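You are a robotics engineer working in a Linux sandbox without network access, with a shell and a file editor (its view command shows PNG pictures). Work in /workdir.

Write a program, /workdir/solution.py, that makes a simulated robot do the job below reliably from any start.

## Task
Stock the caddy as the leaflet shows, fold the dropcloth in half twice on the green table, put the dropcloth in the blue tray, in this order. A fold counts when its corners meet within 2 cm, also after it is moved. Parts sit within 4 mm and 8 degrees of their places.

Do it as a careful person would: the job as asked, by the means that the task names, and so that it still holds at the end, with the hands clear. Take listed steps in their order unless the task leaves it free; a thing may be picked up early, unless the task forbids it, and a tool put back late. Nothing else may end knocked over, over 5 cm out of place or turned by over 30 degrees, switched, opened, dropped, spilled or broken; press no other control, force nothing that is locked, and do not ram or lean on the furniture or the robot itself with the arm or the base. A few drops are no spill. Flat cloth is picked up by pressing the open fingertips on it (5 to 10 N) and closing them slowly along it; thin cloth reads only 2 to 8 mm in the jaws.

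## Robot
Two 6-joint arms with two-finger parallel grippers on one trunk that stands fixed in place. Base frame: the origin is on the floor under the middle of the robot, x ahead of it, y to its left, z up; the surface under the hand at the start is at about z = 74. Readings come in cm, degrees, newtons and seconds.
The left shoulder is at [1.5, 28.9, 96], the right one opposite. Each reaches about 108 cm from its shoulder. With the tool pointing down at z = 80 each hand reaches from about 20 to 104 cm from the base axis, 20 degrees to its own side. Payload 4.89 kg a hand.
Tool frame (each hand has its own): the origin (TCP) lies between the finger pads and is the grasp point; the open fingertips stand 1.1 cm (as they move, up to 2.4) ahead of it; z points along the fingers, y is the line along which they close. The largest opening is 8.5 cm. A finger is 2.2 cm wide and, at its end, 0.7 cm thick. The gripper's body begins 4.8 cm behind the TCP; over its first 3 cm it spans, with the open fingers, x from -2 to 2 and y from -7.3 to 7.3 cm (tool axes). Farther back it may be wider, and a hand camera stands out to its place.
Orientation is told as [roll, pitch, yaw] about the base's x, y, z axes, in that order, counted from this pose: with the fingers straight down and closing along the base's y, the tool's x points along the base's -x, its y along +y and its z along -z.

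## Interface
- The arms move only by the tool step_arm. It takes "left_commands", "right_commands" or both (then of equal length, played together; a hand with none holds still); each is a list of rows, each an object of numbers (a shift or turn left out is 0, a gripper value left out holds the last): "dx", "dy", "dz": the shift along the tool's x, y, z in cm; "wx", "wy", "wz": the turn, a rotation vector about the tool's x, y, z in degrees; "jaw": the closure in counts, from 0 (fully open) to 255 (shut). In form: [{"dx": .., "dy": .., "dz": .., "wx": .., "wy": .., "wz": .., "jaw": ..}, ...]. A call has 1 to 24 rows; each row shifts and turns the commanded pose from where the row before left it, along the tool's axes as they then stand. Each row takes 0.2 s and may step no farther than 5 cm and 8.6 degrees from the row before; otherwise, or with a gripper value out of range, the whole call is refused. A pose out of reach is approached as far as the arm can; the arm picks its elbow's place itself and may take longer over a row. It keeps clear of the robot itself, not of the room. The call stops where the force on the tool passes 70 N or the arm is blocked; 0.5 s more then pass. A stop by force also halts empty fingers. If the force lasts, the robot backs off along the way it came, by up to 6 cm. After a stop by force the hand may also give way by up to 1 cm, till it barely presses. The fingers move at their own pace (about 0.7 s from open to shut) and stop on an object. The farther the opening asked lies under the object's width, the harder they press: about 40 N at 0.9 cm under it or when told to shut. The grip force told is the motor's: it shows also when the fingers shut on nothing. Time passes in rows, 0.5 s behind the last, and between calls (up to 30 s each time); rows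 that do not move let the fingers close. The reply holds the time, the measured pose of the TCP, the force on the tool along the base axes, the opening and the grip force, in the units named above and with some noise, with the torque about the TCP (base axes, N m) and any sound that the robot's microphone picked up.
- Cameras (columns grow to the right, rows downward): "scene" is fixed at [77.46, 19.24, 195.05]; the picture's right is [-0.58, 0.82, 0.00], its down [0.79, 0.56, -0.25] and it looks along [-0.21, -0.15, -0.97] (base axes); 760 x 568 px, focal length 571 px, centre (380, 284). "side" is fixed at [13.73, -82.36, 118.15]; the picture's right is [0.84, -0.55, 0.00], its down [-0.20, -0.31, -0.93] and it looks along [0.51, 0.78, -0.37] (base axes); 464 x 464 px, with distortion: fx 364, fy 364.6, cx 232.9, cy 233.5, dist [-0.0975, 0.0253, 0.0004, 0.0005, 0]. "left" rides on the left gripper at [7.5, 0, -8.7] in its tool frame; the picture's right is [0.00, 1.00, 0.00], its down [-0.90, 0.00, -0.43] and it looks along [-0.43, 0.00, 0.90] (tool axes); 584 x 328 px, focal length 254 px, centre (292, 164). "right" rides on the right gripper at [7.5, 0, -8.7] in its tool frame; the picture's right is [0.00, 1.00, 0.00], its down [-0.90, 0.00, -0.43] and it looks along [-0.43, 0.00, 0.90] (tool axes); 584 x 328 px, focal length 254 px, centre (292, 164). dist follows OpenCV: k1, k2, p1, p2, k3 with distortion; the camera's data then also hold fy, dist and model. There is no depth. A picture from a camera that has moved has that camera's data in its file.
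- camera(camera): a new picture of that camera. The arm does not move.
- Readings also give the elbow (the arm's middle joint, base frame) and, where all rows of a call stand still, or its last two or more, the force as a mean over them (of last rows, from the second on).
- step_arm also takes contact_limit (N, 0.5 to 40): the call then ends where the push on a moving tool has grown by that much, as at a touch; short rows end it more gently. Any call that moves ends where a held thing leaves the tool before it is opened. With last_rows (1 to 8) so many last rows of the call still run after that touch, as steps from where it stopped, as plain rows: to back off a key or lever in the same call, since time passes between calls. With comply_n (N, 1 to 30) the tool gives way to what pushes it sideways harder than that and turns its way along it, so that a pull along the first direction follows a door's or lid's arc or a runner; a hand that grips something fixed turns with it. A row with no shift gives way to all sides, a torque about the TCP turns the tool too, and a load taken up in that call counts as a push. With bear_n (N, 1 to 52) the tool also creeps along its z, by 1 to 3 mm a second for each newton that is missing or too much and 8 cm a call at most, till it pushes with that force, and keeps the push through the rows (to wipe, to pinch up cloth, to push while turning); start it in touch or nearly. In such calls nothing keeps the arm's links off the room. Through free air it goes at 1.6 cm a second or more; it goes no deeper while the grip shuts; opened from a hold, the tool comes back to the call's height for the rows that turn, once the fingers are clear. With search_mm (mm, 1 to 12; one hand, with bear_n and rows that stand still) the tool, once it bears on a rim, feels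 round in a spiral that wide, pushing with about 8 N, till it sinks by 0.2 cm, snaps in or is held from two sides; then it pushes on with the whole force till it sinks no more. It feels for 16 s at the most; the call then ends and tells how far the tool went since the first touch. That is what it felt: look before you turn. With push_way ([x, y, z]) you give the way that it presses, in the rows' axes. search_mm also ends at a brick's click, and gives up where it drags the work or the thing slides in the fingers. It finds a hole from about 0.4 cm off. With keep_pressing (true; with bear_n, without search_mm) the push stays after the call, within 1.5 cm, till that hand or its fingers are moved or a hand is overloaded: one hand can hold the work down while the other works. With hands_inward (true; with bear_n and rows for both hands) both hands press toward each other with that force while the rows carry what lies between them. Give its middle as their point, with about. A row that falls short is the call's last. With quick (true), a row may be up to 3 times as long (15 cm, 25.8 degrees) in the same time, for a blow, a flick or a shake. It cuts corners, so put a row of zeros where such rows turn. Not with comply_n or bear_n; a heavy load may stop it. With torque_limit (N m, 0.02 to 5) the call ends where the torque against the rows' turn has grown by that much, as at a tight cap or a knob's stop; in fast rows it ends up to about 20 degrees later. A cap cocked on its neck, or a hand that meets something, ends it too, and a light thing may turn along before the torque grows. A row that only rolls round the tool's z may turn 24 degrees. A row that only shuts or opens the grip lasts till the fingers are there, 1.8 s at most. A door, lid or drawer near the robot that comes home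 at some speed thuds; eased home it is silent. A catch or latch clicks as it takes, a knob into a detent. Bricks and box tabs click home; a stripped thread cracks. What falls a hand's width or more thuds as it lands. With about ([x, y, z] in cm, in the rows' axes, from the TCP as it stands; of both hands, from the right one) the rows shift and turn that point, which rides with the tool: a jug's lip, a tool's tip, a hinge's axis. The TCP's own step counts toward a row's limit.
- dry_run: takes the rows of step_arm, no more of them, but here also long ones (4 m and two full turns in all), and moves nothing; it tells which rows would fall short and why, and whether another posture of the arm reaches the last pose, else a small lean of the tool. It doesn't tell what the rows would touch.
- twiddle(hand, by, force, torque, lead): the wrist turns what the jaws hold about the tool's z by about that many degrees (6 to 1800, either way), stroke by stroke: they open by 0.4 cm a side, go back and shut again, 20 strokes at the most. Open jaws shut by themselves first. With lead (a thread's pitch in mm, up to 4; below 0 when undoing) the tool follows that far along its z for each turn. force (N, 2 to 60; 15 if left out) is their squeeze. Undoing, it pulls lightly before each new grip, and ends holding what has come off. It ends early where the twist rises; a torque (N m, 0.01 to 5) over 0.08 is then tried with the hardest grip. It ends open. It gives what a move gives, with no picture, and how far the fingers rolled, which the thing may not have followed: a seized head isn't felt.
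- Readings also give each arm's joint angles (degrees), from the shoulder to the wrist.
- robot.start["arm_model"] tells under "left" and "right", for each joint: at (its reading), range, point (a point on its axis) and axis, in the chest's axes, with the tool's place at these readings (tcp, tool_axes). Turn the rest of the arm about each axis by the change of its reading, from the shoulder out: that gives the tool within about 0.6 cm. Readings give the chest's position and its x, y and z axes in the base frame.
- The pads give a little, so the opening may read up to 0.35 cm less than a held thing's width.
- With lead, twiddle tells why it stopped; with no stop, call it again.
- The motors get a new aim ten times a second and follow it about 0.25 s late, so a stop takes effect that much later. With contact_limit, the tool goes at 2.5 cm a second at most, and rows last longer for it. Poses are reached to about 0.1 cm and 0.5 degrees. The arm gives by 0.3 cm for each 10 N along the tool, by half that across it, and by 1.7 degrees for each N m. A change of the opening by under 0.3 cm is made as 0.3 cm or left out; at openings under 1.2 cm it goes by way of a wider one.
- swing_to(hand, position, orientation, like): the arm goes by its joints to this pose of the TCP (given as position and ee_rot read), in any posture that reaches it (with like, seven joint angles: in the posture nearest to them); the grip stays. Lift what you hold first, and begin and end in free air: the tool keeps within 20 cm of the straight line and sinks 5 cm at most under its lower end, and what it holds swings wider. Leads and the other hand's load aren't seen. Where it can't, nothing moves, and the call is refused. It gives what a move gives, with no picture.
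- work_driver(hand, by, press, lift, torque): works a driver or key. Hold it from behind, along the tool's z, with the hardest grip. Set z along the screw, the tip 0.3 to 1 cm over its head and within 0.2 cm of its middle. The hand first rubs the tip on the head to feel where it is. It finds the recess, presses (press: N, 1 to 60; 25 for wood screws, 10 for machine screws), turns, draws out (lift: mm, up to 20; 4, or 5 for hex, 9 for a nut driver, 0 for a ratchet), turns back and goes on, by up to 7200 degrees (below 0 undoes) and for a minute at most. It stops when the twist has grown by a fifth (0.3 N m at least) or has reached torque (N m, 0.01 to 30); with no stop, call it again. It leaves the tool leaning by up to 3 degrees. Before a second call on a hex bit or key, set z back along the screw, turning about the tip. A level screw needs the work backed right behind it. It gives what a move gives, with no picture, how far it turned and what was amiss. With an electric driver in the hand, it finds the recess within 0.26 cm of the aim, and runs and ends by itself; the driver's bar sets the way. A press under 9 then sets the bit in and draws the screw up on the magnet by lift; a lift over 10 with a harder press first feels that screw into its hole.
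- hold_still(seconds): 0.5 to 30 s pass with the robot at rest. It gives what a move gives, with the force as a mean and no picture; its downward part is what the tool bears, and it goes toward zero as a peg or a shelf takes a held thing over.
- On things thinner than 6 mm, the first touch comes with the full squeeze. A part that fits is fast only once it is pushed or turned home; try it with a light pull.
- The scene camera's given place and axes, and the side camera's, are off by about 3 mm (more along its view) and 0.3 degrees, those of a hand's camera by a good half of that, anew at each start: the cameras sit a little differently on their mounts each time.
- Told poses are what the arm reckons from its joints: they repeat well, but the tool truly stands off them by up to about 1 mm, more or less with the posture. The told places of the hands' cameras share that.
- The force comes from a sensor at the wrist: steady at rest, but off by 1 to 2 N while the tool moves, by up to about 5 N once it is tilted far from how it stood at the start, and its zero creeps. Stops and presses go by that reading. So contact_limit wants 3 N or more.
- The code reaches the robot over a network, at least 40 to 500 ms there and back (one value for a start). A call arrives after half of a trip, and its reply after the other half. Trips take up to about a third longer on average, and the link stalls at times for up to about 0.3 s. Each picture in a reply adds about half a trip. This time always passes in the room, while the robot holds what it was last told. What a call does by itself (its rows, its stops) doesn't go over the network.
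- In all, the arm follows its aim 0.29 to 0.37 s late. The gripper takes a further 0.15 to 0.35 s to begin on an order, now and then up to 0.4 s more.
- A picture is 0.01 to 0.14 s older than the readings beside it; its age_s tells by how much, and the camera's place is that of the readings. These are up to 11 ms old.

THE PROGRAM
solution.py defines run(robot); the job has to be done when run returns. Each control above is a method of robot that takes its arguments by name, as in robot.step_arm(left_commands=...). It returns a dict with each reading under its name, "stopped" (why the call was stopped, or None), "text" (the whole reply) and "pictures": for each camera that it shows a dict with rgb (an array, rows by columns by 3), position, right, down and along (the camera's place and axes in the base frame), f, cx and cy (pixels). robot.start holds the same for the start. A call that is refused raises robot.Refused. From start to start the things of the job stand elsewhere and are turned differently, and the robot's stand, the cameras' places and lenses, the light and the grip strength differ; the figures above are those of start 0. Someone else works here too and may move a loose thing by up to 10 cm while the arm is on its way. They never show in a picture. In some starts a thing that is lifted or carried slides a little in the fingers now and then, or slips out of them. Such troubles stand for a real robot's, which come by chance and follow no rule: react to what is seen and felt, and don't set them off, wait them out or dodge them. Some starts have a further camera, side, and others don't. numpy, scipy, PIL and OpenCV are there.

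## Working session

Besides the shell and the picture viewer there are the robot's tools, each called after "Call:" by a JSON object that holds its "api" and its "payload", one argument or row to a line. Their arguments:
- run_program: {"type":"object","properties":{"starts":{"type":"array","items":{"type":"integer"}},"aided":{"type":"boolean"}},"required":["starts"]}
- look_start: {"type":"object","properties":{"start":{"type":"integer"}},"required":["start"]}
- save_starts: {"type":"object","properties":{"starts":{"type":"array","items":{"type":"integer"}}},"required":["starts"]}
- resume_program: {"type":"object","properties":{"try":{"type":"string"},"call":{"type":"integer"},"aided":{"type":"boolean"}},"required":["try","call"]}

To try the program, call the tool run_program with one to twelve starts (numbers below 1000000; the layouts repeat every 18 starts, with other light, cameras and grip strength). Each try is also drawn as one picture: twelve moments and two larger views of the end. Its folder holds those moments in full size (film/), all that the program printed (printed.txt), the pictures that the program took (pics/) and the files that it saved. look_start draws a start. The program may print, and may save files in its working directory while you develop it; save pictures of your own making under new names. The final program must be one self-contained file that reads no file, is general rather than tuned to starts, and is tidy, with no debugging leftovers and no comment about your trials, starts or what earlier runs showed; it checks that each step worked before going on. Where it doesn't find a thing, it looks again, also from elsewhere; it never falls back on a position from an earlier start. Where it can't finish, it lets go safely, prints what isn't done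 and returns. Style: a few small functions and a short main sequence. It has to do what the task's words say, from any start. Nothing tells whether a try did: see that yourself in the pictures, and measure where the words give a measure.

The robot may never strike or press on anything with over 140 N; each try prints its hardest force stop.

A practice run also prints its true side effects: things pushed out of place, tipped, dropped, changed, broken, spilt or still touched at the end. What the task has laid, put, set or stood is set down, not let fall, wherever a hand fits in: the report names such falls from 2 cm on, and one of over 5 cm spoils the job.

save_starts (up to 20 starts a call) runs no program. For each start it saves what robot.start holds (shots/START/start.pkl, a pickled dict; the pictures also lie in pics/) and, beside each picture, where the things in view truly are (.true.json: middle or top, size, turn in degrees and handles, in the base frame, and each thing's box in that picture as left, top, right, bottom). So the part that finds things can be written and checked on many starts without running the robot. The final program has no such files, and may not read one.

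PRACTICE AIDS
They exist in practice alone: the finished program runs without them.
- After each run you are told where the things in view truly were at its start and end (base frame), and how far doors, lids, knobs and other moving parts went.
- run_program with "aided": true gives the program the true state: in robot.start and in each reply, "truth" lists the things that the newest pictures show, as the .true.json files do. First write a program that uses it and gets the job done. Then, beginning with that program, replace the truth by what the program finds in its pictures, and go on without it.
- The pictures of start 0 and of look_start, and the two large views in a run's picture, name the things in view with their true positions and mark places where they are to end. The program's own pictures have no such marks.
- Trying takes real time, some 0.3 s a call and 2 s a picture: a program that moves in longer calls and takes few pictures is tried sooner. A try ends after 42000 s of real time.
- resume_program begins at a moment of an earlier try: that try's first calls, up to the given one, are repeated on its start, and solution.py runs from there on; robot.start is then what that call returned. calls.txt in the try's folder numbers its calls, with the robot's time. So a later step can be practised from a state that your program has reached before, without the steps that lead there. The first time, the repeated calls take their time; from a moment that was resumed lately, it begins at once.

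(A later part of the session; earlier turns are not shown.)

View /workdir/v/a.png

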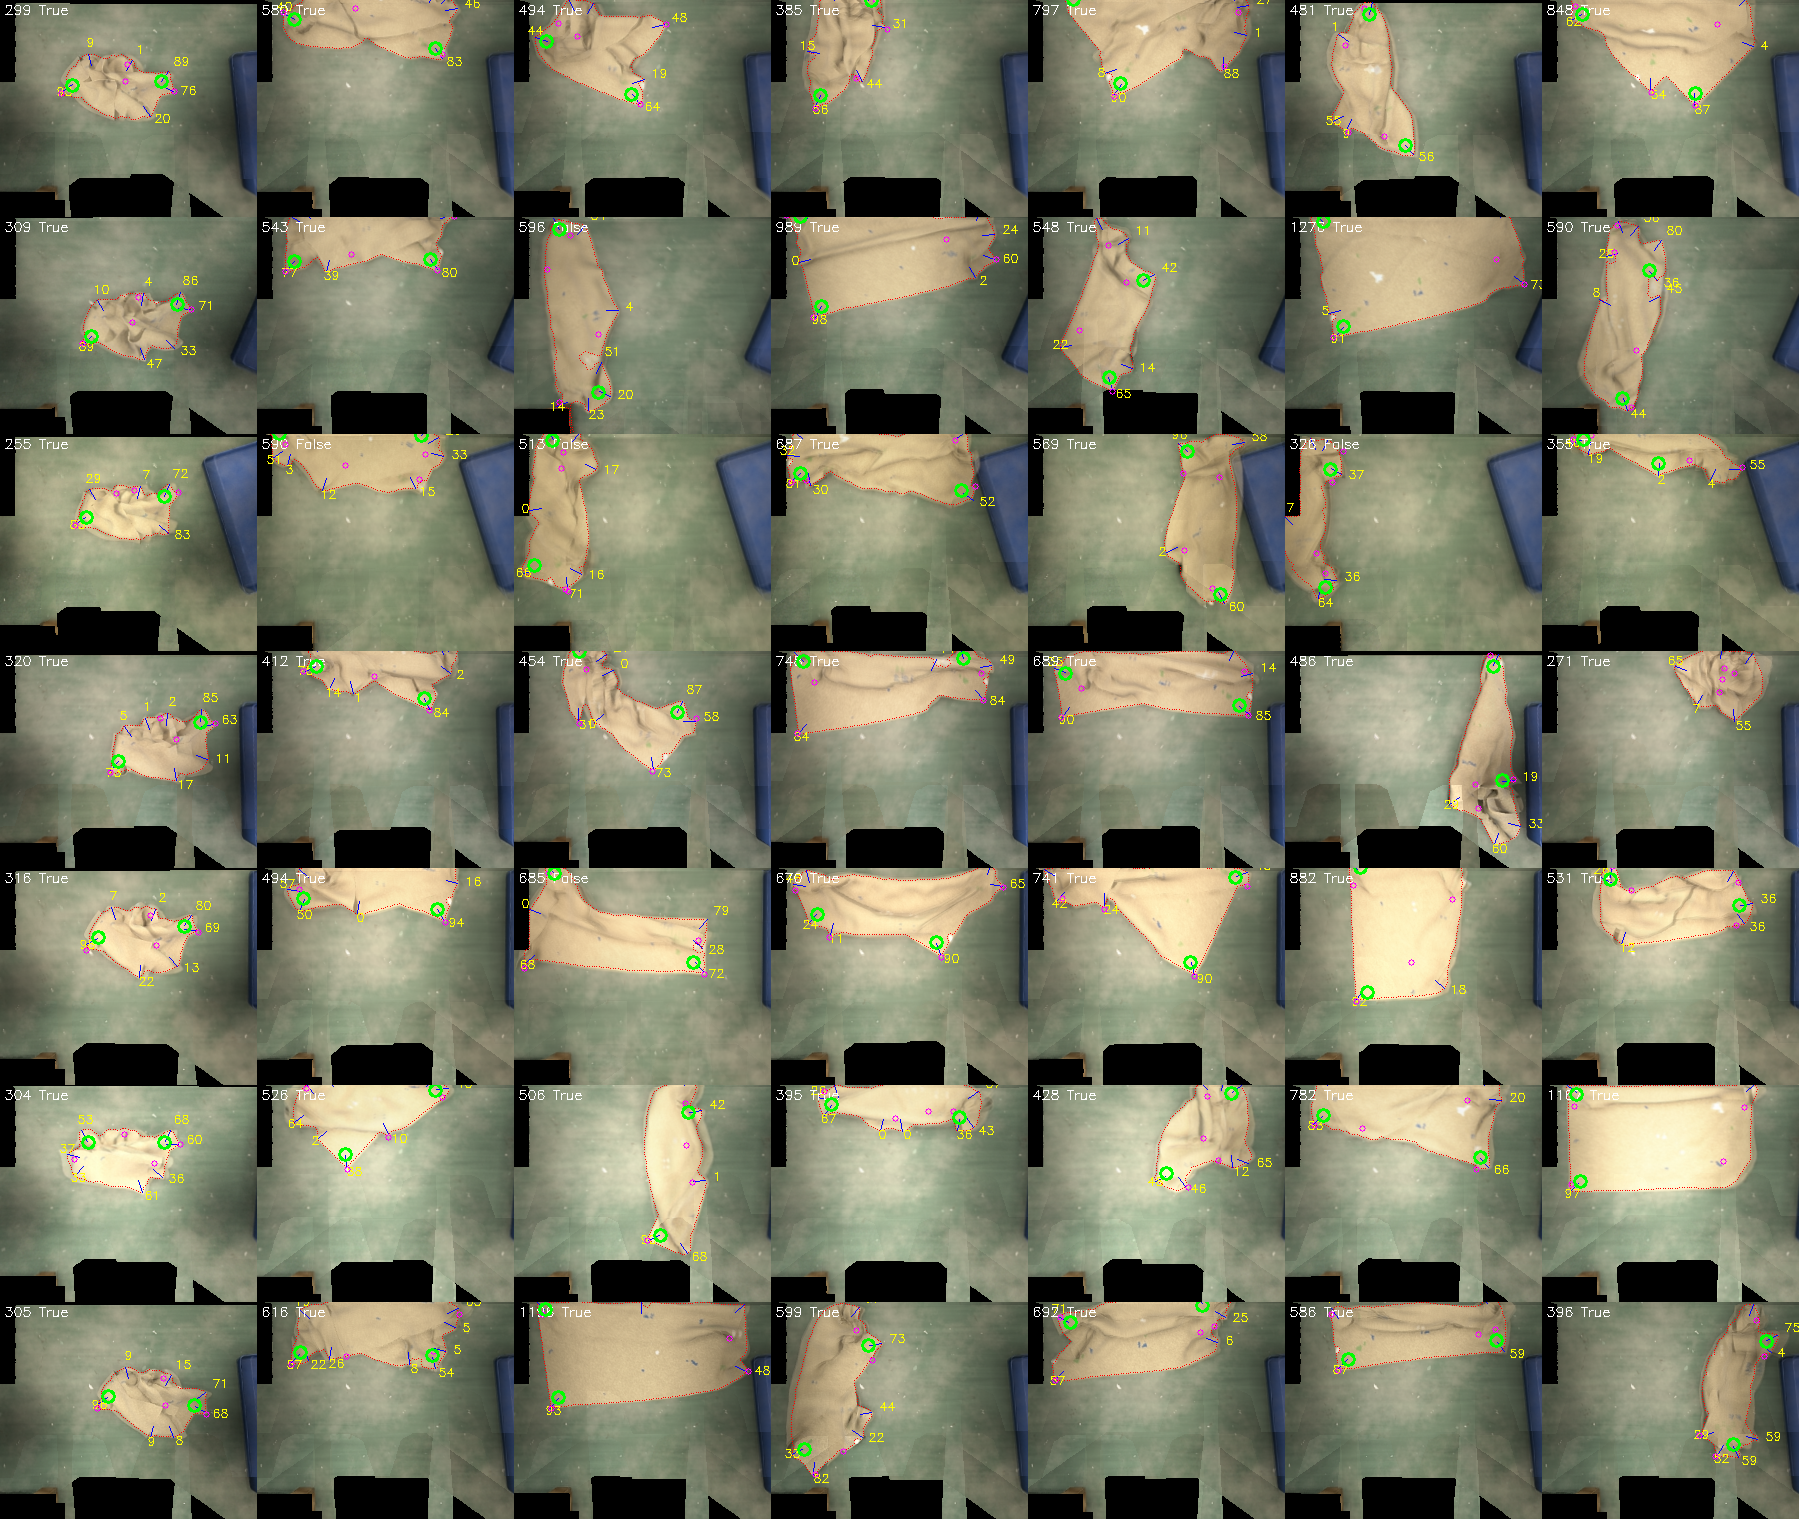

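```bash
cd /workdir && wc -l src/*.py && ls runs | tail -60
```

```text
  261 src/p1_core.py
  151 src/p2_vision.py
  169 src/p3_parts.py
  352 src/p4_stock.py
  122 src/p5_sheet.py
  412 src/p6_cloth.py
    8 src/p9_main.py
 1475 total
002_start0
003_start0
004_start0
005_start12
005_start16
005_start9
006_start1
007_start18
007_start19
007_start20
007_start21
007_start22
007_start23
007_start24
007_start25
007_start26
007_start27
007_start28
007_start29
008_start0
009_start18
009_start22
009_start25
009_start34
010_start18
011_start25
012_start18
012_start19
012_start20
012_start21
012_start22
012_start23
012_start24
012_start25
012_start26
012_start27
012_start28
012_start29
013_start22
014_start42
014_start43
014_start44
014_start45
014_start46
014_start47
014_start48
014_start49
014_start50
014_start51
014_start52
014_start53
```

```bash
cd /workdir && cat src/p1_core.py
```

```text
"""Stock the paint caddy, fold the dropcloth twice and lay it in the blue tray.

Lengths are in cm, angles in degrees and forces in N. Places are in the base frame.
"""
from collections import namedtuple
from itertools import product

import cv2
import numpy as np
from scipy.spatial.transform import Rotation

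LEFT, RIGHT = "left", "right"
TABLE = 74.0
CAMERA_MOUNT = np.array([7.5, 0.0, -8.8])


class Setback(Exception):
    """A step did not work out; it may be tried again."""


class Unfinished(Exception):
    """A step of the job could not be done."""


# ---------------------------------------------------------------- geometry

Pose = namedtuple("Pose", "place axes")
Solid = namedtuple("Solid", "xy yaw half radius bottom top lean", defaults=[0])


def vec(*values):
    return np.hstack(values).astype(float)


def norm(vectors):
    return np.linalg.norm(vectors, axis=-1)


def unit(vectors):
    return vectors / np.maximum(norm(vectors), 1e-9)[..., None]


def wrap(angle, period=360):
    return (angle + period / 2) % period - period / 2


def heading(direction):
    return np.degrees(np.arctan2(direction[1], direction[0]))


def toward(angle):
    return vec(np.cos(np.radians(angle)), np.sin(np.radians(angle)))


def turn(rotation_vector):
    return Rotation.from_rotvec(rotation_vector, degrees=True).as_matrix()


def spin(yaw):
    return turn([0, 0, yaw])


def tool_axes(yaw=0, pitch=0, roll=0):
    """Axes of a tool that points down at zero angles."""
    return spin(yaw) @ turn([0, pitch, 0]) @ turn([roll, 0, 0]) @ np.diag([-1.0, 1.0, -1.0])


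def turn_between(axes, other):
    return Rotation.from_matrix(axes.T @ other).as_rotvec(degrees=True)


def compose(outer, inner):
    return Pose(outer.place + outer.axes @ inner.place, outer.axes @ inner.axes)


def relative(origin, pose):
    return Pose(origin.axes.T @ (pose.place - origin.place), origin.axes.T @ pose.axes)


def shifted(pose, shift):
    return Pose(pose.place + shift, pose.axes)


def at_height(pose, z):
    return Pose(vec(pose.place[:2], z), pose.axes)


def between(start, end, share):
    return Pose(start.place + (end.place - start.place) * share,
                start.axes @ turn(turn_between(start.axes, end.axes) * share))


def spread_out(pose, points):
    """Points given in a pose's own frame, in the base frame."""
    return pose.place + points @ pose.axes.T


def placed(points, xy, yaw, z=0.0):
    return points @ spin(yaw).T + vec(xy, z)


def gap(points, solids):
    """Distance from each point to the nearest upright rounded box, negative inside one."""
    nearest = np.full(points.shape[:-1], 99.0)
    for solid in solids:
        offset = points[..., :2] - solid.xy - (points[..., 2:] - solid.bottom) * (solid.lean, 0)
        beyond = np.abs(offset @ spin(solid.yaw)[:2, :2]) - solid.half
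        side = norm(np.maximum(beyond, 0)) + np.minimum(beyond.max(-1), 0) - solid.radius
        height = np.maximum(points[..., 2] - solid.top, solid.bottom - points[..., 2])
        nearest = np.minimum(nearest, np.maximum(side, height))
    return nearest


def ring(radius, z, x=0.0, y=0.0, count=48):
    """A level circle as edge pieces, each a point and its neighbour along the edge."""
    angle = np.linspace(0, 2 * np.pi, count, endpoint=False)[:, None] + [0, 0.01]
    return np.stack([x + radius * np.cos(angle), y + radius * np.sin(angle), z + 0 * angle], -1)


def line(start, end, spacing=0.4):
    """A straight edge as edge pieces."""
    start, end = vec(*start), vec(*end)
    count = max(2, round(norm(end - start) / spacing))
    share = np.linspace(0, 1, count + 2)[1:-1, None] + [0, 0.001]
    return start + share[..., None] * (end - start)


def frame(half_x, half_y, z, x=0.0, y=0.0):
    """A level rectangle as edge pieces."""
    corners = [(x + i * half_x, y + j * half_y, z) for i, j in ((1, 1), (-1, 1), (-1, -1), (1, -1))]
    return np.concatenate([line(corners[k - 1], corners[k]) for k in range(4)])


# ---------------------------------------------------------------- the gripper's shape

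def fingertip(width):
    """How far the fingertips stand ahead of the TCP at this opening."""
    return float(np.interp(width, [0, 1.8, 3.1, 4.5, 5.8, 7.2, 8.5], [2.47, 2.47, 2.38, 2.24, 1.97, 1.6, 1.13]))


def finger_sections(width):
    """Corners of cross-sections through both fingers, in the tool frame."""
    tip, inner, knuckle = fingertip(width), width / 2, 6.3 + 0.14 * width
    sections = [(tip, 1.1, inner, inner + 0.75), (tip - 0.7, 1.1, inner, inner + 1.35),
                (tip - 2.2, 1.1, inner, inner + 1.35), (tip - 3.8, 1.1, inner, inner + 1.35),
                (tip - 4.7, 1.9, inner, inner + 3.1), (-4.8, 1.9, 0.7, (inner + 3.1 + knuckle) / 2),
                (-6.7, 1.9, 0, knuckle), (-9.6, 1.9, 0, knuckle)]
    return np.array([[[(x, side * y, z) for x in (-half, half) for y in (near, far)]
                      for z, half, near, far in sections] for side in (-1, 1)])


def hand_points(width):
    """Points on the outside of the gripper, its camera and the wrist, in the tool frame."""
    corners = finger_sections(width).reshape(-1, 4, 3)
    fingers = [(corners[:, i] + corners[:, j]) / 2 for i in range(4) for j in range(i, 4)]
    wrist = [ring(4.3, z, count=12)[:, 0] for z in (-8, -12, -16, -20, -25, -30)]
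    camera = list(product((-5.3, 6, 8, 10), (-2.2, 0, 2.2), (-8, -12)))
    return np.concatenate(fingers + wrist + [camera])


# ---------------------------------------------------------------- moving

def row_between(start, end):
    step = vec(relative(start, end).place, turn_between(start.axes, end.axes))
    return dict(zip(("dx", "dy", "dz", "wx", "wy", "wz"), step.tolist()))


def jaw_counts(width):
    return int(np.clip(round((8.52 - width) / 0.0334), 0, 255))


class Arms:
    """Both arms, with the poses they were last told and their latest readings."""

    def __init__(self, robot):
        self.robot, self.reading = robot, robot.start
        self.aim = {hand: self.pose(hand) for hand in (LEFT, RIGHT)}
        self.camera_error = {hand: np.zeros(6) for hand in (LEFT, RIGHT)}

    def pose(self, hand):
        return Pose(vec(*self.reading[hand + "_position"]), tool_axes(*self.reading[hand + "_ee_rot"][::-1]))

    def width(self, hand):
        return self.reading[hand + "_grip_width"]

    def squeeze(self, hand):
        return self.reading[hand + "_grip_force"]

    def force(self, hand):
        return vec(*self.reading[hand + "_ft_force"])

    def look(self, hand):
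        data = self.robot.camera(camera=hand)["pictures"][hand]
        return Picture(data, self.pose(hand), self.width(hand)).correct(self.camera_error[hand])

    def reaches(self, ways):
        """Whether the hands can pass through their lists of poses."""
        rows = {hand + "_commands": [row_between(*pair) for pair in zip([self.aim[hand]] + way, way)]
                for hand, way in ways.items()}
        try:
            return "short" not in self.robot.dry_run(**rows)["text"]
        except self.robot.Refused:
            return False

    def send(self, rows, **options):
        self.reading = self.robot.step_arm(**{hand + "_commands": rows[hand] for hand in rows}, **options)
        note(self.reading, rows, options)

    def follow(self, ways, step=4.5, width=None, **options):
        """Move the hands together through their lists of poses; tells whether they got to the end."""
        if not self.reaches(ways):
            raise Setback("a pose is out of reach")
        tracks = {hand: [self.aim[hand]] for hand in ways}
        for leg, stride in enumerate(np.broadcast_to(step, len(next(iter(ways.values()))))):
            ends = {hand: (tracks[hand][-1], way[leg]) for hand, way in ways.items()}
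            count = 1 + int(max(max(norm(b.place - a.place) / stride, norm(turn_between(a.axes, b.axes)) / 8)
                                for a, b in ends.values()))
            for hand in ways:
                tracks[hand] += [between(*ends[hand], (k + 1) / count) for k in range(count)]
        for first in range(1, len(next(iter(tracks.values()))), 24):
            pieces = {hand: [self.aim[hand]] + track[first:first + 24] for hand, track in tracks.items()}
            jaw = {} if width is None else {"jaw": jaw_counts(width)}
            self.send({hand: [row_between(*pair) | jaw for pair in zip(piece, piece[1:])]
                       for hand, piece in pieces.items()}, **options)
            if not all([self.arrived(hand, piece[-1]) for hand, piece in pieces.items()]):
                return False
        return True

    def arrived(self, hand, aim):
        """Bring the hand's aim up to date after a call, and tell whether the hand got there."""
        pose = self.pose(hand)
        miss = max(norm(pose.place - aim.place), norm(turn_between(pose.axes, aim.axes)) / 4)
        failed = bool(self.reading["stopped"]) or miss > 1.2
        self.aim[hand] = pose if failed or (miss > 0.2 and norm(self.force(hand)) < 2.5) else aim
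        return not failed

    def go(self, ways, **options):
        """Like follow, for moves that nothing should stop."""
        if not self.follow(ways, **options):
            raise Setback(self.reading["stopped"] or "a move fell short")

    def move(self, hand, *poses, **options):
        self.go({hand: list(poses)}, **options)

    def feel(self, hand, *poses, limit=6, step=0.45):
        """Move slowly and stop at a touch; tells whether the way was free."""
        return self.follow({hand: list(poses)}, step=step, contact_limit=limit)

    def grip(self, hands, width):
        self.send({hand: [{"jaw": jaw_counts(width)}] for hand in hands})

    def view(self, hand, eye, yaw=0, pitch=15, width=None):
        """A picture from eye, or from as near to it as the arm reaches."""
        for lean, back in ((0, 0), (12, 0), (24, 2), (24, 8), (36, 14)):
            axes = tool_axes(yaw, pitch - lean)
            pose = Pose(vec(*eye) - (back, 0, 0) - axes @ CAMERA_MOUNT, axes)
            if self.reaches({hand: [pose]}):
                self.move(hand, pose, width=width)
                break
        return self.look(hand)
```

```bash
cd /workdir && cat src/p6_cloth.py
```

```text
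# ---------------------------------------------------------------- handling the cloth

HANDS = (LEFT, RIGHT)
SIDE = {LEFT: 1, RIGHT: -1}
Pinch = namedtuple("Pinch", "xy inward axes opening")
V = dict(force=7, spread_w=4.0, spread_h=2.2, spread_tilt=0, w1=3.5, tail=1.1, tilt=0, land=1.5, stroke=0, w2=4.0, tail2=1.1, w3=5.0,
         tail3=1.2, force2=7)


def lane(bench):
    """The middle and the width, along y, of the free table between the caddy and the tray."""
    rim = corners_of(bench.tray)[:, 1].min() + 0.6
    low, high = bench.caddy[1] + 13, min(rim, bench.caddy[1] + 69)
    return (low + high) / 2, high - low


def has_room(arms, ways, solids):
    """Whether the hands keep clear of the solids and of each other on their ways."""
    outside = hand_points(5)
    for leg, share in product(range(len(next(iter(ways.values())))), (0.25, 0.5, 0.75, 1)):
        hands = [spread_out(between(([arms.aim[hand]] + way)[leg], way[leg], share), outside) for hand, way in ways.items()]
        if gap(np.concatenate(hands), solids).min() < 0.5 or (len(hands) > 1 and norm(hands[0][:, None] - hands[1]).min() < 4):
            return False
    return True


def first_feasible(arms, bench, plans):
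    """The first of several plans that has room and is in reach; each plan begins with the hands' lists of poses."""
    solids = bench.solids()[1:] + [bench.tray]
    for plan in plans:
        if has_room(arms, plan[0], solids) and arms.reaches(plan[0]):
            return plan
    raise Setback("there is no way to do it within reach")


def look_down(arms, targets, height):
    """Pictures of the table around a target for each hand."""
    ways = {}
    for hand, xy in targets.items():
        rise(arms, hand)
        for pitch in (15, 5, -5, -15, -25, -35):
            axes = tool_axes(0, pitch)
            pose = Pose(vec(xy - (height * np.tan(np.radians(13 - pitch)), 0), TABLE + height) - axes @ CAMERA_MOUNT, axes)
            if arms.reaches({hand: [pose]}):
                ways[hand] = [pose]
                break
    if ways:
        arms.go(ways, width=1.5)
    return [arms.look(hand) for hand in targets]


def find_tray(arms, bench):
    pictures, tray = [], None
    for shift in ((0, 0), (14, 0), (-10, 0), (0, 12), (0, -12)):
        pictures += look_down(arms, {LEFT: (tray.xy if tray else bench.corner + (28, 100)) + shift}, 45)
        tray = see_tray(pictures, bench)
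        if tray and np.abs(tray.half - (14.3, 10.4)).max() < 1.2:
            bench.tray = tray
            note("tray", tray)
            return
    raise Unfinished("the blue tray was not found")


def look_at_cloth(arms, bench):
    """The cloth's outline, from as many views as it takes to see all of it."""
    pictures, sheet = [], None
    centre = vec(bench.caddy[0] + 9, lane(bench)[0])
    for shift in ((0, 0), (-11, 0), (12, 0), (0, 14), (0, -14)):
        pictures += look_down(arms, {hand: centre + shift + (0, SIDE[hand] * 15) for hand in HANDS}, 50)
        sheet = see_cloth(pictures, bench)
        if sheet and sheet.whole:
            break
    if sheet is None:
        raise Unfinished("the cloth is not on the table")
    note("sheet", sheet.area, sheet.whole, fit_rectangle(sheet.outline), [(tip.xy, tip.quality, tip.flaw) for tip in sheet.tips])
    truth(arms, "seen")
    return sheet


def fingertips_at(xy, height, axes, opening=0.0):
    """The tool pose with the fingertips' lowest edge at this height over the table."""
    return Pose(vec(xy, TABLE + height + 1.1 * abs(axes[2, 0])) - axes[:, 2] * fingertip(opening), axes)


def tipped(axes, direction, angle):
    """Tool axes with the fingers swung toward a level direction."""
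    return turn(vec(direction[1], -direction[0], 0) * angle) @ axes


def pinch_at(edge, inward, tail, opening, near=0, lean=0):
    """A pinch that leaves a tail of cloth outside the fingers; its yaw is the one nearest to near."""
    axes = tool_axes(near + wrap(heading(inward) - 90 - near, 180))
    away = axes[:2, 0] * np.sign(axes[:2, 0] @ (edge - (6, 0)))
    return Pinch(edge + inward * (tail + opening / 2), inward, tipped(axes, away, lean), opening)


def approach(pinch):
    low = fingertips_at(pinch.xy, 0, pinch.axes, pinch.opening)
    back = low.axes[:, 2]
    return [shifted(low, (0, 0, 11) - 3 * back), shifted(low, -3 * back), shifted(low, -1.2 * back), shifted(low, 0.3 * back)]


def gathered(pinch):
    """Where the fingertips are once they have shut."""
    return pinch.xy + pinch.inward * pinch.opening / 2


def holds_cloth(arms, hand):
    return 0.1 < arms.width(hand) < 1.8 and arms.squeeze(hand) > 2


def nudge(arms, rows):
    """Play rows as they are, and keep the aims up to date."""
    arms.send(rows)
    for hand in rows:
        shift = sum(vec(0, row.get("dy", 0), row.get("dz", 0)) for row in rows[hand])
        arms.aim[hand] = arms.pose(hand) if arms.reading["stopped"] else compose(arms.aim[hand], Pose(shift, np.eye(3)))


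def closing_rows(pinch, opening):
    """Rows that shut the fingers slowly while the inner fingertip stays where it is."""
    widths = [*np.arange(opening, 1.3, -0.4), 0]
    way = -np.sign(pinch.axes[:2, 1] @ pinch.inward) / 2
    shifts = [{"dy": way * (after - before), "dz": fingertip(before) - fingertip(after)} for before, after in zip(widths, widths[1:])]
    return [shift | {"jaw": jaw_counts(width)} for shift, width in zip([{}] + shifts + [{}] * 2, widths[1:] + [0] * 3)]


def take_hold(arms, pinches, force):
    """Press the open fingertips on the cloth and gather it between them."""
    opening = next(iter(pinches.values())).opening
    arms.go({hand: approach(pinch)[:1] for hand, pinch in pinches.items()}, width=opening)
    if V.get("pics"): [arms.look(hand) for hand in pinches]
    arms.go({hand: approach(pinch)[1:3] + approach(pinch)[2:3] for hand, pinch in pinches.items()}, step=(3.5, 1.2, 1))
    idle = {hand: arms.force(hand)[2] for hand in pinches}
    for hand, pinch in pinches.items():
        arms.feel(hand, approach(pinch)[3], limit=4, step=0.2)
    for _ in range(4):
        lack = {hand: force + idle[hand] - arms.force(hand)[2] for hand in pinches}
        if max(map(abs, lack.values())) < 2:
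            break
        nudge(arms, {hand: [{"dz": 0.03 * lack[hand]}, {}, {}] for hand in pinches})
    for _ in range(3):
        nudge(arms, {hand: closing_rows(pinch, opening) for hand, pinch in pinches.items()})
        opening = min(map(arms.width, pinches))
        if not arms.reading["stopped"]:
            break
    arms.follow({hand: [shifted(arms.aim[hand], vec(pinch.inward, 2.5))] for hand, pinch in pinches.items()}, step=1)
    note("PINCH", [(hand[0], pinch.xy, pinch.inward, arms.width(hand), arms.squeeze(hand)) for hand, pinch in pinches.items()])
    if V.get("pics"): [arms.look(hand) for hand in pinches]; truth(arms, "pinched")


def let_go_of_cloth(arms, hands, opening=5.5, stroke=(0, 0)):
    note("RELEASE", [(hand[0], spread_out(arms.pose(hand), vec(0, 0, 2.47)), arms.width(hand)) for hand in hands])
    [arms.look(hand) for hand in hands]; truth(arms, "held")
    arms.grip(hands, opening)
    out = {hand: shifted(arms.aim[hand], vec(*stroke, 0) - 4 * arms.aim[hand].axes[:, 2]) for hand in hands}
    arms.go({hand: [out[hand], shifted(out[hand], (0, 0, 11))] for hand in hands}, step=(1.2, 4))
    if V.get("pics"): [arms.look(hand) for hand in hands]; truth(arms, "released")


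def in_turn(*stages):
    return {hand: [stage[hand] for stage in stages] for hand in stages[0]}


def abreast(yaws, x, y, distance, height, lean=0):
    """Poses of both hands, side by side, with their fingertips this far apart."""
    return {hand: fingertips_at(vec(x, y + SIDE[hand] * distance / 2), height, tipped(tool_axes(yaw), (1, 0), lean))
            for hand, yaw in yaws.items()}


class Hold:
    """Two pinches, and the swing that brings the line between them parallel to the robot's front."""

    def __init__(self, pinches):
        self.pinches = pinches
        left, right = (gathered(pinches[hand]) for hand in HANDS)
        self.middle, self.distance, self.swing = (left + right) / 2, norm(left - right), wrap(90 - heading(left - right))
        self.yaws = {hand: wrap(heading(pinch.axes[:, 1]) - 90) + self.swing for hand, pinch in pinches.items()}

    def ways(self, *stages):
        """The hands' ways down to the pinches and on through the stages."""
        return {hand: approach(pinch)[::3] + [stage[hand] for stage in stages] for hand, pinch in self.pinches.items()}

    def lifting(self, x, y, height, lean=0):
        """Two stages that lift the cloth and swing it to hang at a place."""
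        middle, across = (self.middle + (x, y)) / 2, toward(90 - self.swing / 2) * (self.distance / 2 - 0.3)
        return [{hand: fingertips_at(middle + SIDE[hand] * across, 0.55 * height, tool_axes(yaw - self.swing / 2))
                 for hand, yaw in self.yaws.items()}, abreast(self.yaws, x, y, self.distance - 0.5, height, lean)]


def sweep(arms, stages, **options):
    """Move through the stages, and carry on if the cloth slips out of a hand."""
    for stage in stages:
        if not any(arms.follow(in_turn(stage), **options) or "left the tool" not in str(arms.reading["stopped"]) for _ in range(3)):
            raise Setback("the cloth keeps slipping")
        if "limit" in str(arms.reading["stopped"]):
            raise Setback(arms.reading["stopped"])


def promise(sheet, pair, spent):
    """How likely it is that lifting the cloth by two tips opens it further."""
    first, last = sorted(norm(sheet.outline - tip.xy).argmin() for tip in pair)
    chord = pair[1].xy - pair[0].xy
    bulge = np.abs((sheet.outline - pair[0].xy) @ toward(heading(chord) + 90))
    straight = min(bulge[first:last + 1].max(), max(bulge[:first + 1].max(), bulge[last:].max()))
    repeated = sum(all(norm(np.array(places) - tip.xy).min() < 8 for tip in pair) for places in spent)
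    length = max(np.exp(-((norm(chord) - 34) / 6) ** 2), 0.7 * np.exp(-((norm(chord) - 47) / 7) ** 2))
    return pair[0].quality + pair[1].quality + 0.6 * length + 0.4 * np.exp(-(straight / 4) ** 2) - 0.8 * repeated


def spread_plans(bench, sheet, spent):
    """Ways to lift the cloth by two tips, the most promising first."""
    pairs = [(a, b) for a, b in product(sheet.tips, repeat=2) if a.xy[1] > b.xy[1] - 8 and norm(a.xy - b.xy) > 22]
    for pair in sorted(pairs, key=lambda pair: -promise(sheet, pair, spent))[:10]:
        swing = wrap(90 - heading(pair[0].xy - pair[1].xy))
        for (lean, high_lean), turned in product(((0, 10), (0, 35), (20, 35)), (0, 45)):
            hold = Hold({hand: pinch_at(tip.xy, tip.inward, 1.3, V["spread_w"], SIDE[hand] * -turned - swing / 2, lean)
                         for hand, tip in zip(HANDS, pair)})
            lift = hold.lifting(bench.caddy[0] + 29, lane(bench)[0], 55, high_lean)
            yield hold.ways(*lift), hold, lift, high_lean


def laying_plans(bench, yaws, distance, lean):
    """Ways to lay hanging cloth down toward the robot."""
    y, far = lane(bench)[0], bench.caddy[0] + 29
    for less, inset in product((0, 3, 7, 12, 20), (0, 4, 9)):
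        apart, near = max(distance - less, 20), max(bench.caddy[0] - 7, 31) + inset
        top = 52 if distance < 39 else 41
        stages = [abreast(yaws, far, y, apart, top, lean), abreast(yaws, far - 23, y, apart, top - 22),
                  abreast(yaws, near, y, apart, V["spread_h"] + 2, -V["spread_tilt"]), abreast(yaws, near, y, apart, V["spread_h"], -V["spread_tilt"])]
        yield in_turn(*stages), stages


def lay_down(arms, bench, yaws, distance, lean):
    """Lay the hanging cloth down so that it trails behind the hands; returns where they let go."""
    stages = first_feasible(arms, bench, laying_plans(bench, yaws, distance, lean))[1]
    sweep(arms, stages, step=3)
    let_go_of_cloth(arms, HANDS)
    return [stages[-1][hand].place[:2] for hand in HANDS]


def spread(arms, bench, sheet, spent):
    """Lift the cloth by two tips, pull it taut and lay it down again."""
    _, hold, lift, lean = first_feasible(arms, bench, spread_plans(bench, sheet, spent))
    note("SPREAD", [pinch.xy for pinch in hold.pinches.values()], hold.swing, lean)
    take_hold(arms, hold.pinches, V["force"])
    if not any(holds_cloth(arms, hand) for hand in HANDS):
        let_go_of_cloth(arms, HANDS)
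        return [pinch.xy for pinch in hold.pinches.values()]
    sweep(arms, lift)
    y, room = lane(bench)
    for widest in (room - 4, room - 12):
        apart = in_turn(abreast(hold.yaws, bench.caddy[0] + 29, y, widest, 55, lean))
        if widest > hold.distance and all(holds_cloth(arms, hand) for hand in HANDS) and arms.reaches(apart):
            arms.follow(apart, step=0.35, contact_limit=3)
            break
    left, right = (spread_out(arms.pose(hand), vec(0, 0, fingertip(0))) for hand in HANDS)
    note("TAUT", norm(left - right), arms.width(LEFT), arms.width(RIGHT))
    tr(arms, "taut")
    return lay_down(arms, bench, hold.yaws, norm(left - right) - 0.7, lean)


def short_edges(sheet):
    """Pairs of flat corners that end a short edge of the cloth, left one first as seen from within the cloth."""
    corners = [tip for tip in sheet.tips if tip.flaw < 0.6]
    for left, right in product(corners, repeat=2):
        inward = toward(heading(left.xy - right.xy) + 90)
        if abs(norm(left.xy - right.xy) - CLOTH_WIDTH) < 1.5 and min(left.inward @ inward, right.inward @ inward) > 0.55:
            yield left.xy, right.xy, inward


def first_fold_plans(bench, sheet):
    """Ways to lift the cloth by a short edge and lay its lower half away from the robot."""
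    y, near = lane(bench)[0], np.clip(46, bench.caddy[0] - 6, bench.caddy[0] + 1)
    for (left, right, inward), inset, lean, out in product(short_edges(sheet), (0, 3), (0, 20), (1, -1)):
        swing = wrap(180 - heading(inward))
        if abs(swing) < 120:
            along, x = unit(left - right), near + inset
            hold = Hold({hand: pinch_at(corner - SIDE[hand] * 1.5 * along, inward, V["tail"], V["w1"], -SIDE[hand] * out * 90 - swing, lean)
                         for hand, corner in zip(HANDS, (left, right))})
            stages = hold.lifting(x - 7.5, y, 50) + [abreast(hold.yaws, x + ahead, y, hold.distance - 0.3, height)
                                                     for ahead, height in ((27.5, 19.5), (17, 15.5), (4, 1))]
            yield hold.ways(*stages), hold, stages[:-1], [vec(x, y + SIDE[hand] * CLOTH_WIDTH / 2) for hand in HANDS]


def corner_near(sheet, place, reach):
    tips = [tip for tip in (sheet.tips if sheet else ()) if tip.flaw < 0.8 and norm(tip.xy - place) < reach]
    return min(tips, key=lambda tip: tip.flaw).xy if tips else None


def land(arms, bench, spots, direction, axes):
    """Bring the fingertips forward and down to their spots, and let the held hem spring out flat."""
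    def stages(tilt):
        return [{hand: fingertips_at(spots[hand] - direction * back, V["land"] + height, tipped(axes[hand], -direction, tilt * share))
                 for hand in spots} for back, height, share in ((4.5, 6.5, 0.6), (0.6, 1.5, 1), (0, 0, 1))]

    arms.go(first_feasible(arms, bench, ([in_turn(*stages(V["tilt"] * k))] for k in (1, 0.5, 0)))[0], step=(2, 1.5, 0.8))
    let_go_of_cloth(arms, list(spots), stroke=direction * V["stroke"])


def fold_lengthwise(arms, bench, plan):
    """Lift a short edge, lay the lower half of the cloth flat and bring the edge down on the other one."""
    _, hold, stages, expected = plan
    note("FOLD1", [pinch.xy for pinch in hold.pinches.values()], hold.swing, hold.yaws, expected)
    V["pics"] = 1
    take_hold(arms, hold.pinches, V["force"])
    for stage, step in zip(stages, (4, 3, 2.5, 2.5)):
        if not all(holds_cloth(arms, hand) for hand in HANDS):
            raise Setback("the cloth slipped out of the fingers")
        arms.go(in_turn(stage), step=step)
    sheet = see_cloth([arms.look(hand) for hand in HANDS], bench)
    left, right = (corner_near(sheet, place, 7) for place in expected)
    note("TARGETS", left, right, [(tip.xy, tip.flaw) for tip in sheet.tips])
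    c = truth(arms, "laid")
    if left is None or right is None: left, right = (c[norm(c - vec(place, 74)).argmin(), :2] for place in expected); note("TRUTH USED")
    if left is None or right is None or abs(norm(left - right) - CLOTH_WIDTH) > 2:
        raise Setback("the lower half of the cloth does not lie flat")
    along = unit(left - right)
    direction = toward(heading(along) + 90)
    spots = {hand: (left + right) / 2 + SIDE[hand] * along * hold.distance / 2 - direction * (V["tail"] + V["w1"]) for hand in HANDS}
    land(arms, bench, spots, direction, {hand: tool_axes(yaw + heading(along) - 90) for hand, yaw in hold.yaws.items()})


def second_fold_plans(sheet):
    """Ways to carry one side of the once folded cloth over to the other."""
    corners = fit_rectangle(sheet.outline)[0]
    near = corners[np.argsort(corners[:, 0])[:2]]
    near = near[np.argsort(near[:, 1])]
    far = corners[np.argsort(corners[:, 0])[2:]]
    far = far[np.argsort(far[:, 1])]
    opening, tail = V["w2"], V["tail2"]
    for leans, flip, (a, b), hands in product(((0, 0), (12, 0), (25, 0), (25, 15), (35, -10)), (0, 180), ((0, 1), (1, 0)), (HANDS[::-1], HANDS)):
        direction, up = unit(near[b] - near[a]), unit(far[a] - near[a])
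        pinches = {hand: pinch_at(edge, direction, tail, opening, yaw, lean) for hand, edge, yaw, lean in
                   zip(hands, (near[a] + 1.6 * up, far[a] - 3.2 * up), (0, flip), leans)}
        if tail < 0:
            pinches = {hand: pinch._replace(axes=tipped(pinch.axes, direction, np.degrees(0.22 / opening))) for hand, pinch in pinches.items()}
        travel = norm(near[b] - near[a]) - 2 * (tail + opening)
        stages = [{hand: fingertips_at(gathered(pinch) + direction * travel * share, height, pinch.axes) for hand, pinch in pinches.items()}
                  for share, height in ((0.3, 0.33 * travel), (0.58, 0.38 * travel), (1, 1))]
        ways = {hand: approach(pinch)[::3] + [stage[hand] for stage in stages] for hand, pinch in pinches.items()}
        yield ways, pinches, stages[:2], {hand: gathered(pinch) + direction * travel for hand, pinch in pinches.items()}, near[b]


def fold_across(arms, bench, sheet):
    _, pinches, stages, spots, target = first_feasible(arms, bench, second_fold_plans(sheet))
    direction = pinches[LEFT].inward
    note("FOLD2", [(hand[0], pinch.xy, pinch.axes[:, 2], pinch.axes[:, 0]) for hand, pinch in pinches.items()], direction, target)
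    take_hold(arms, pinches, V["force2"])
    if not all(holds_cloth(arms, hand) for hand in HANDS):
        raise Setback("the fingers did not get hold of the cloth")
    arms.go(in_turn(*stages), step=2)
    seen = corner_near(see_cloth([arms.look(hand) for hand in HANDS], bench), target, 3)
    note("TARGET", seen, target)
    truth(arms, "half way")
    shift = 0 if seen is None else seen - target
    land(arms, bench, {hand: spot + shift for hand, spot in spots.items()}, direction, {hand: pinch.axes for hand, pinch in pinches.items()})


def carry_to_tray(arms, bench, sheet):
    """Lift the folded cloth by its open short edge and lay it in the tray."""
    corners = fit_rectangle(sheet.outline)[0]
    near, far = (corners[np.argsort(corners[:, 0])[k:k + 2]].mean(0) for k in (0, 2))
    opening, tail, length = V["w3"], V["tail3"], norm(far - near)
    rise(arms, RIGHT)
    arms.move(RIGHT, Pose(vec(bench.caddy[:2] + (5, -5), 108), tool_axes()))
    find_tray(arms, bench)
    pinch = pinch_at(near, unit(far - near), tail, opening, -90)
    if tail < 0:
        pinch = pinch._replace(axes=tipped(pinch.axes, pinch.inward, np.degrees(0.45 / opening)))
    take_hold(arms, {LEFT: pinch}, V["force2"])
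    if not holds_cloth(arms, LEFT):
        raise Setback("the fingers did not get hold of the cloth")
    along, hang = toward(bench.tray.yaw), length - tail - opening
    axes = tool_axes(bench.tray.yaw - 90)
    start, end = bench.tray.xy - along * (length / 2 + 3.5), bench.tray.xy + along * (hang - length / 2)
    arms.move(LEFT, fingertips_at(gathered(pinch) + pinch.inward * 8, 12, pinch.axes),
              fingertips_at(gathered(pinch) + pinch.inward * 15, hang + 8, pinch.axes), fingertips_at(start, hang + 8, axes), step=2.5)
    tr(arms, "carried")
    arms.move(LEFT, fingertips_at(start + along * 2, hang + 2.5, axes), fingertips_at(end - along, 4.5, axes),
              fingertips_at(end, V["land"] + 1, axes), step=(1.5, 2, 1))
    let_go_of_cloth(arms, [LEFT])


def put_down(arms, bench):
    """After a setback: lay down whatever the hands hold of the cloth."""
    if any(holds_cloth(arms, hand) for hand in HANDS):
        yaws = {hand: wrap(heading(arms.aim[hand].axes[:, 1]) - 90) for hand in HANDS}
        left, right = (arms.aim[hand].place for hand in HANDS)
        if left[1] - right[1] > 18 and min(left[2], right[2]) > TABLE + 10:
            return lay_down(arms, bench, yaws, left[1] - right[1], 30)
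        let_go_of_cloth(arms, HANDS)


def fold_once(arms, bench):
    spent = []
    for _ in range(V.get("tries", 9)):
        sheet = look_at_cloth(arms, bench)
        try:
            try:
                plan = first_feasible(arms, bench, first_fold_plans(bench, sheet))
            except Setback:
                spent = [spread(arms, bench, sheet, spent)]
                continue
            return fold_lengthwise(arms, bench, plan)
        except Setback as setback:
            print(f"opening the cloth: {setback}")
            V["pics"] = 0
            put_down(arms, bench)
    raise Unfinished("the cloth could not be opened")
```

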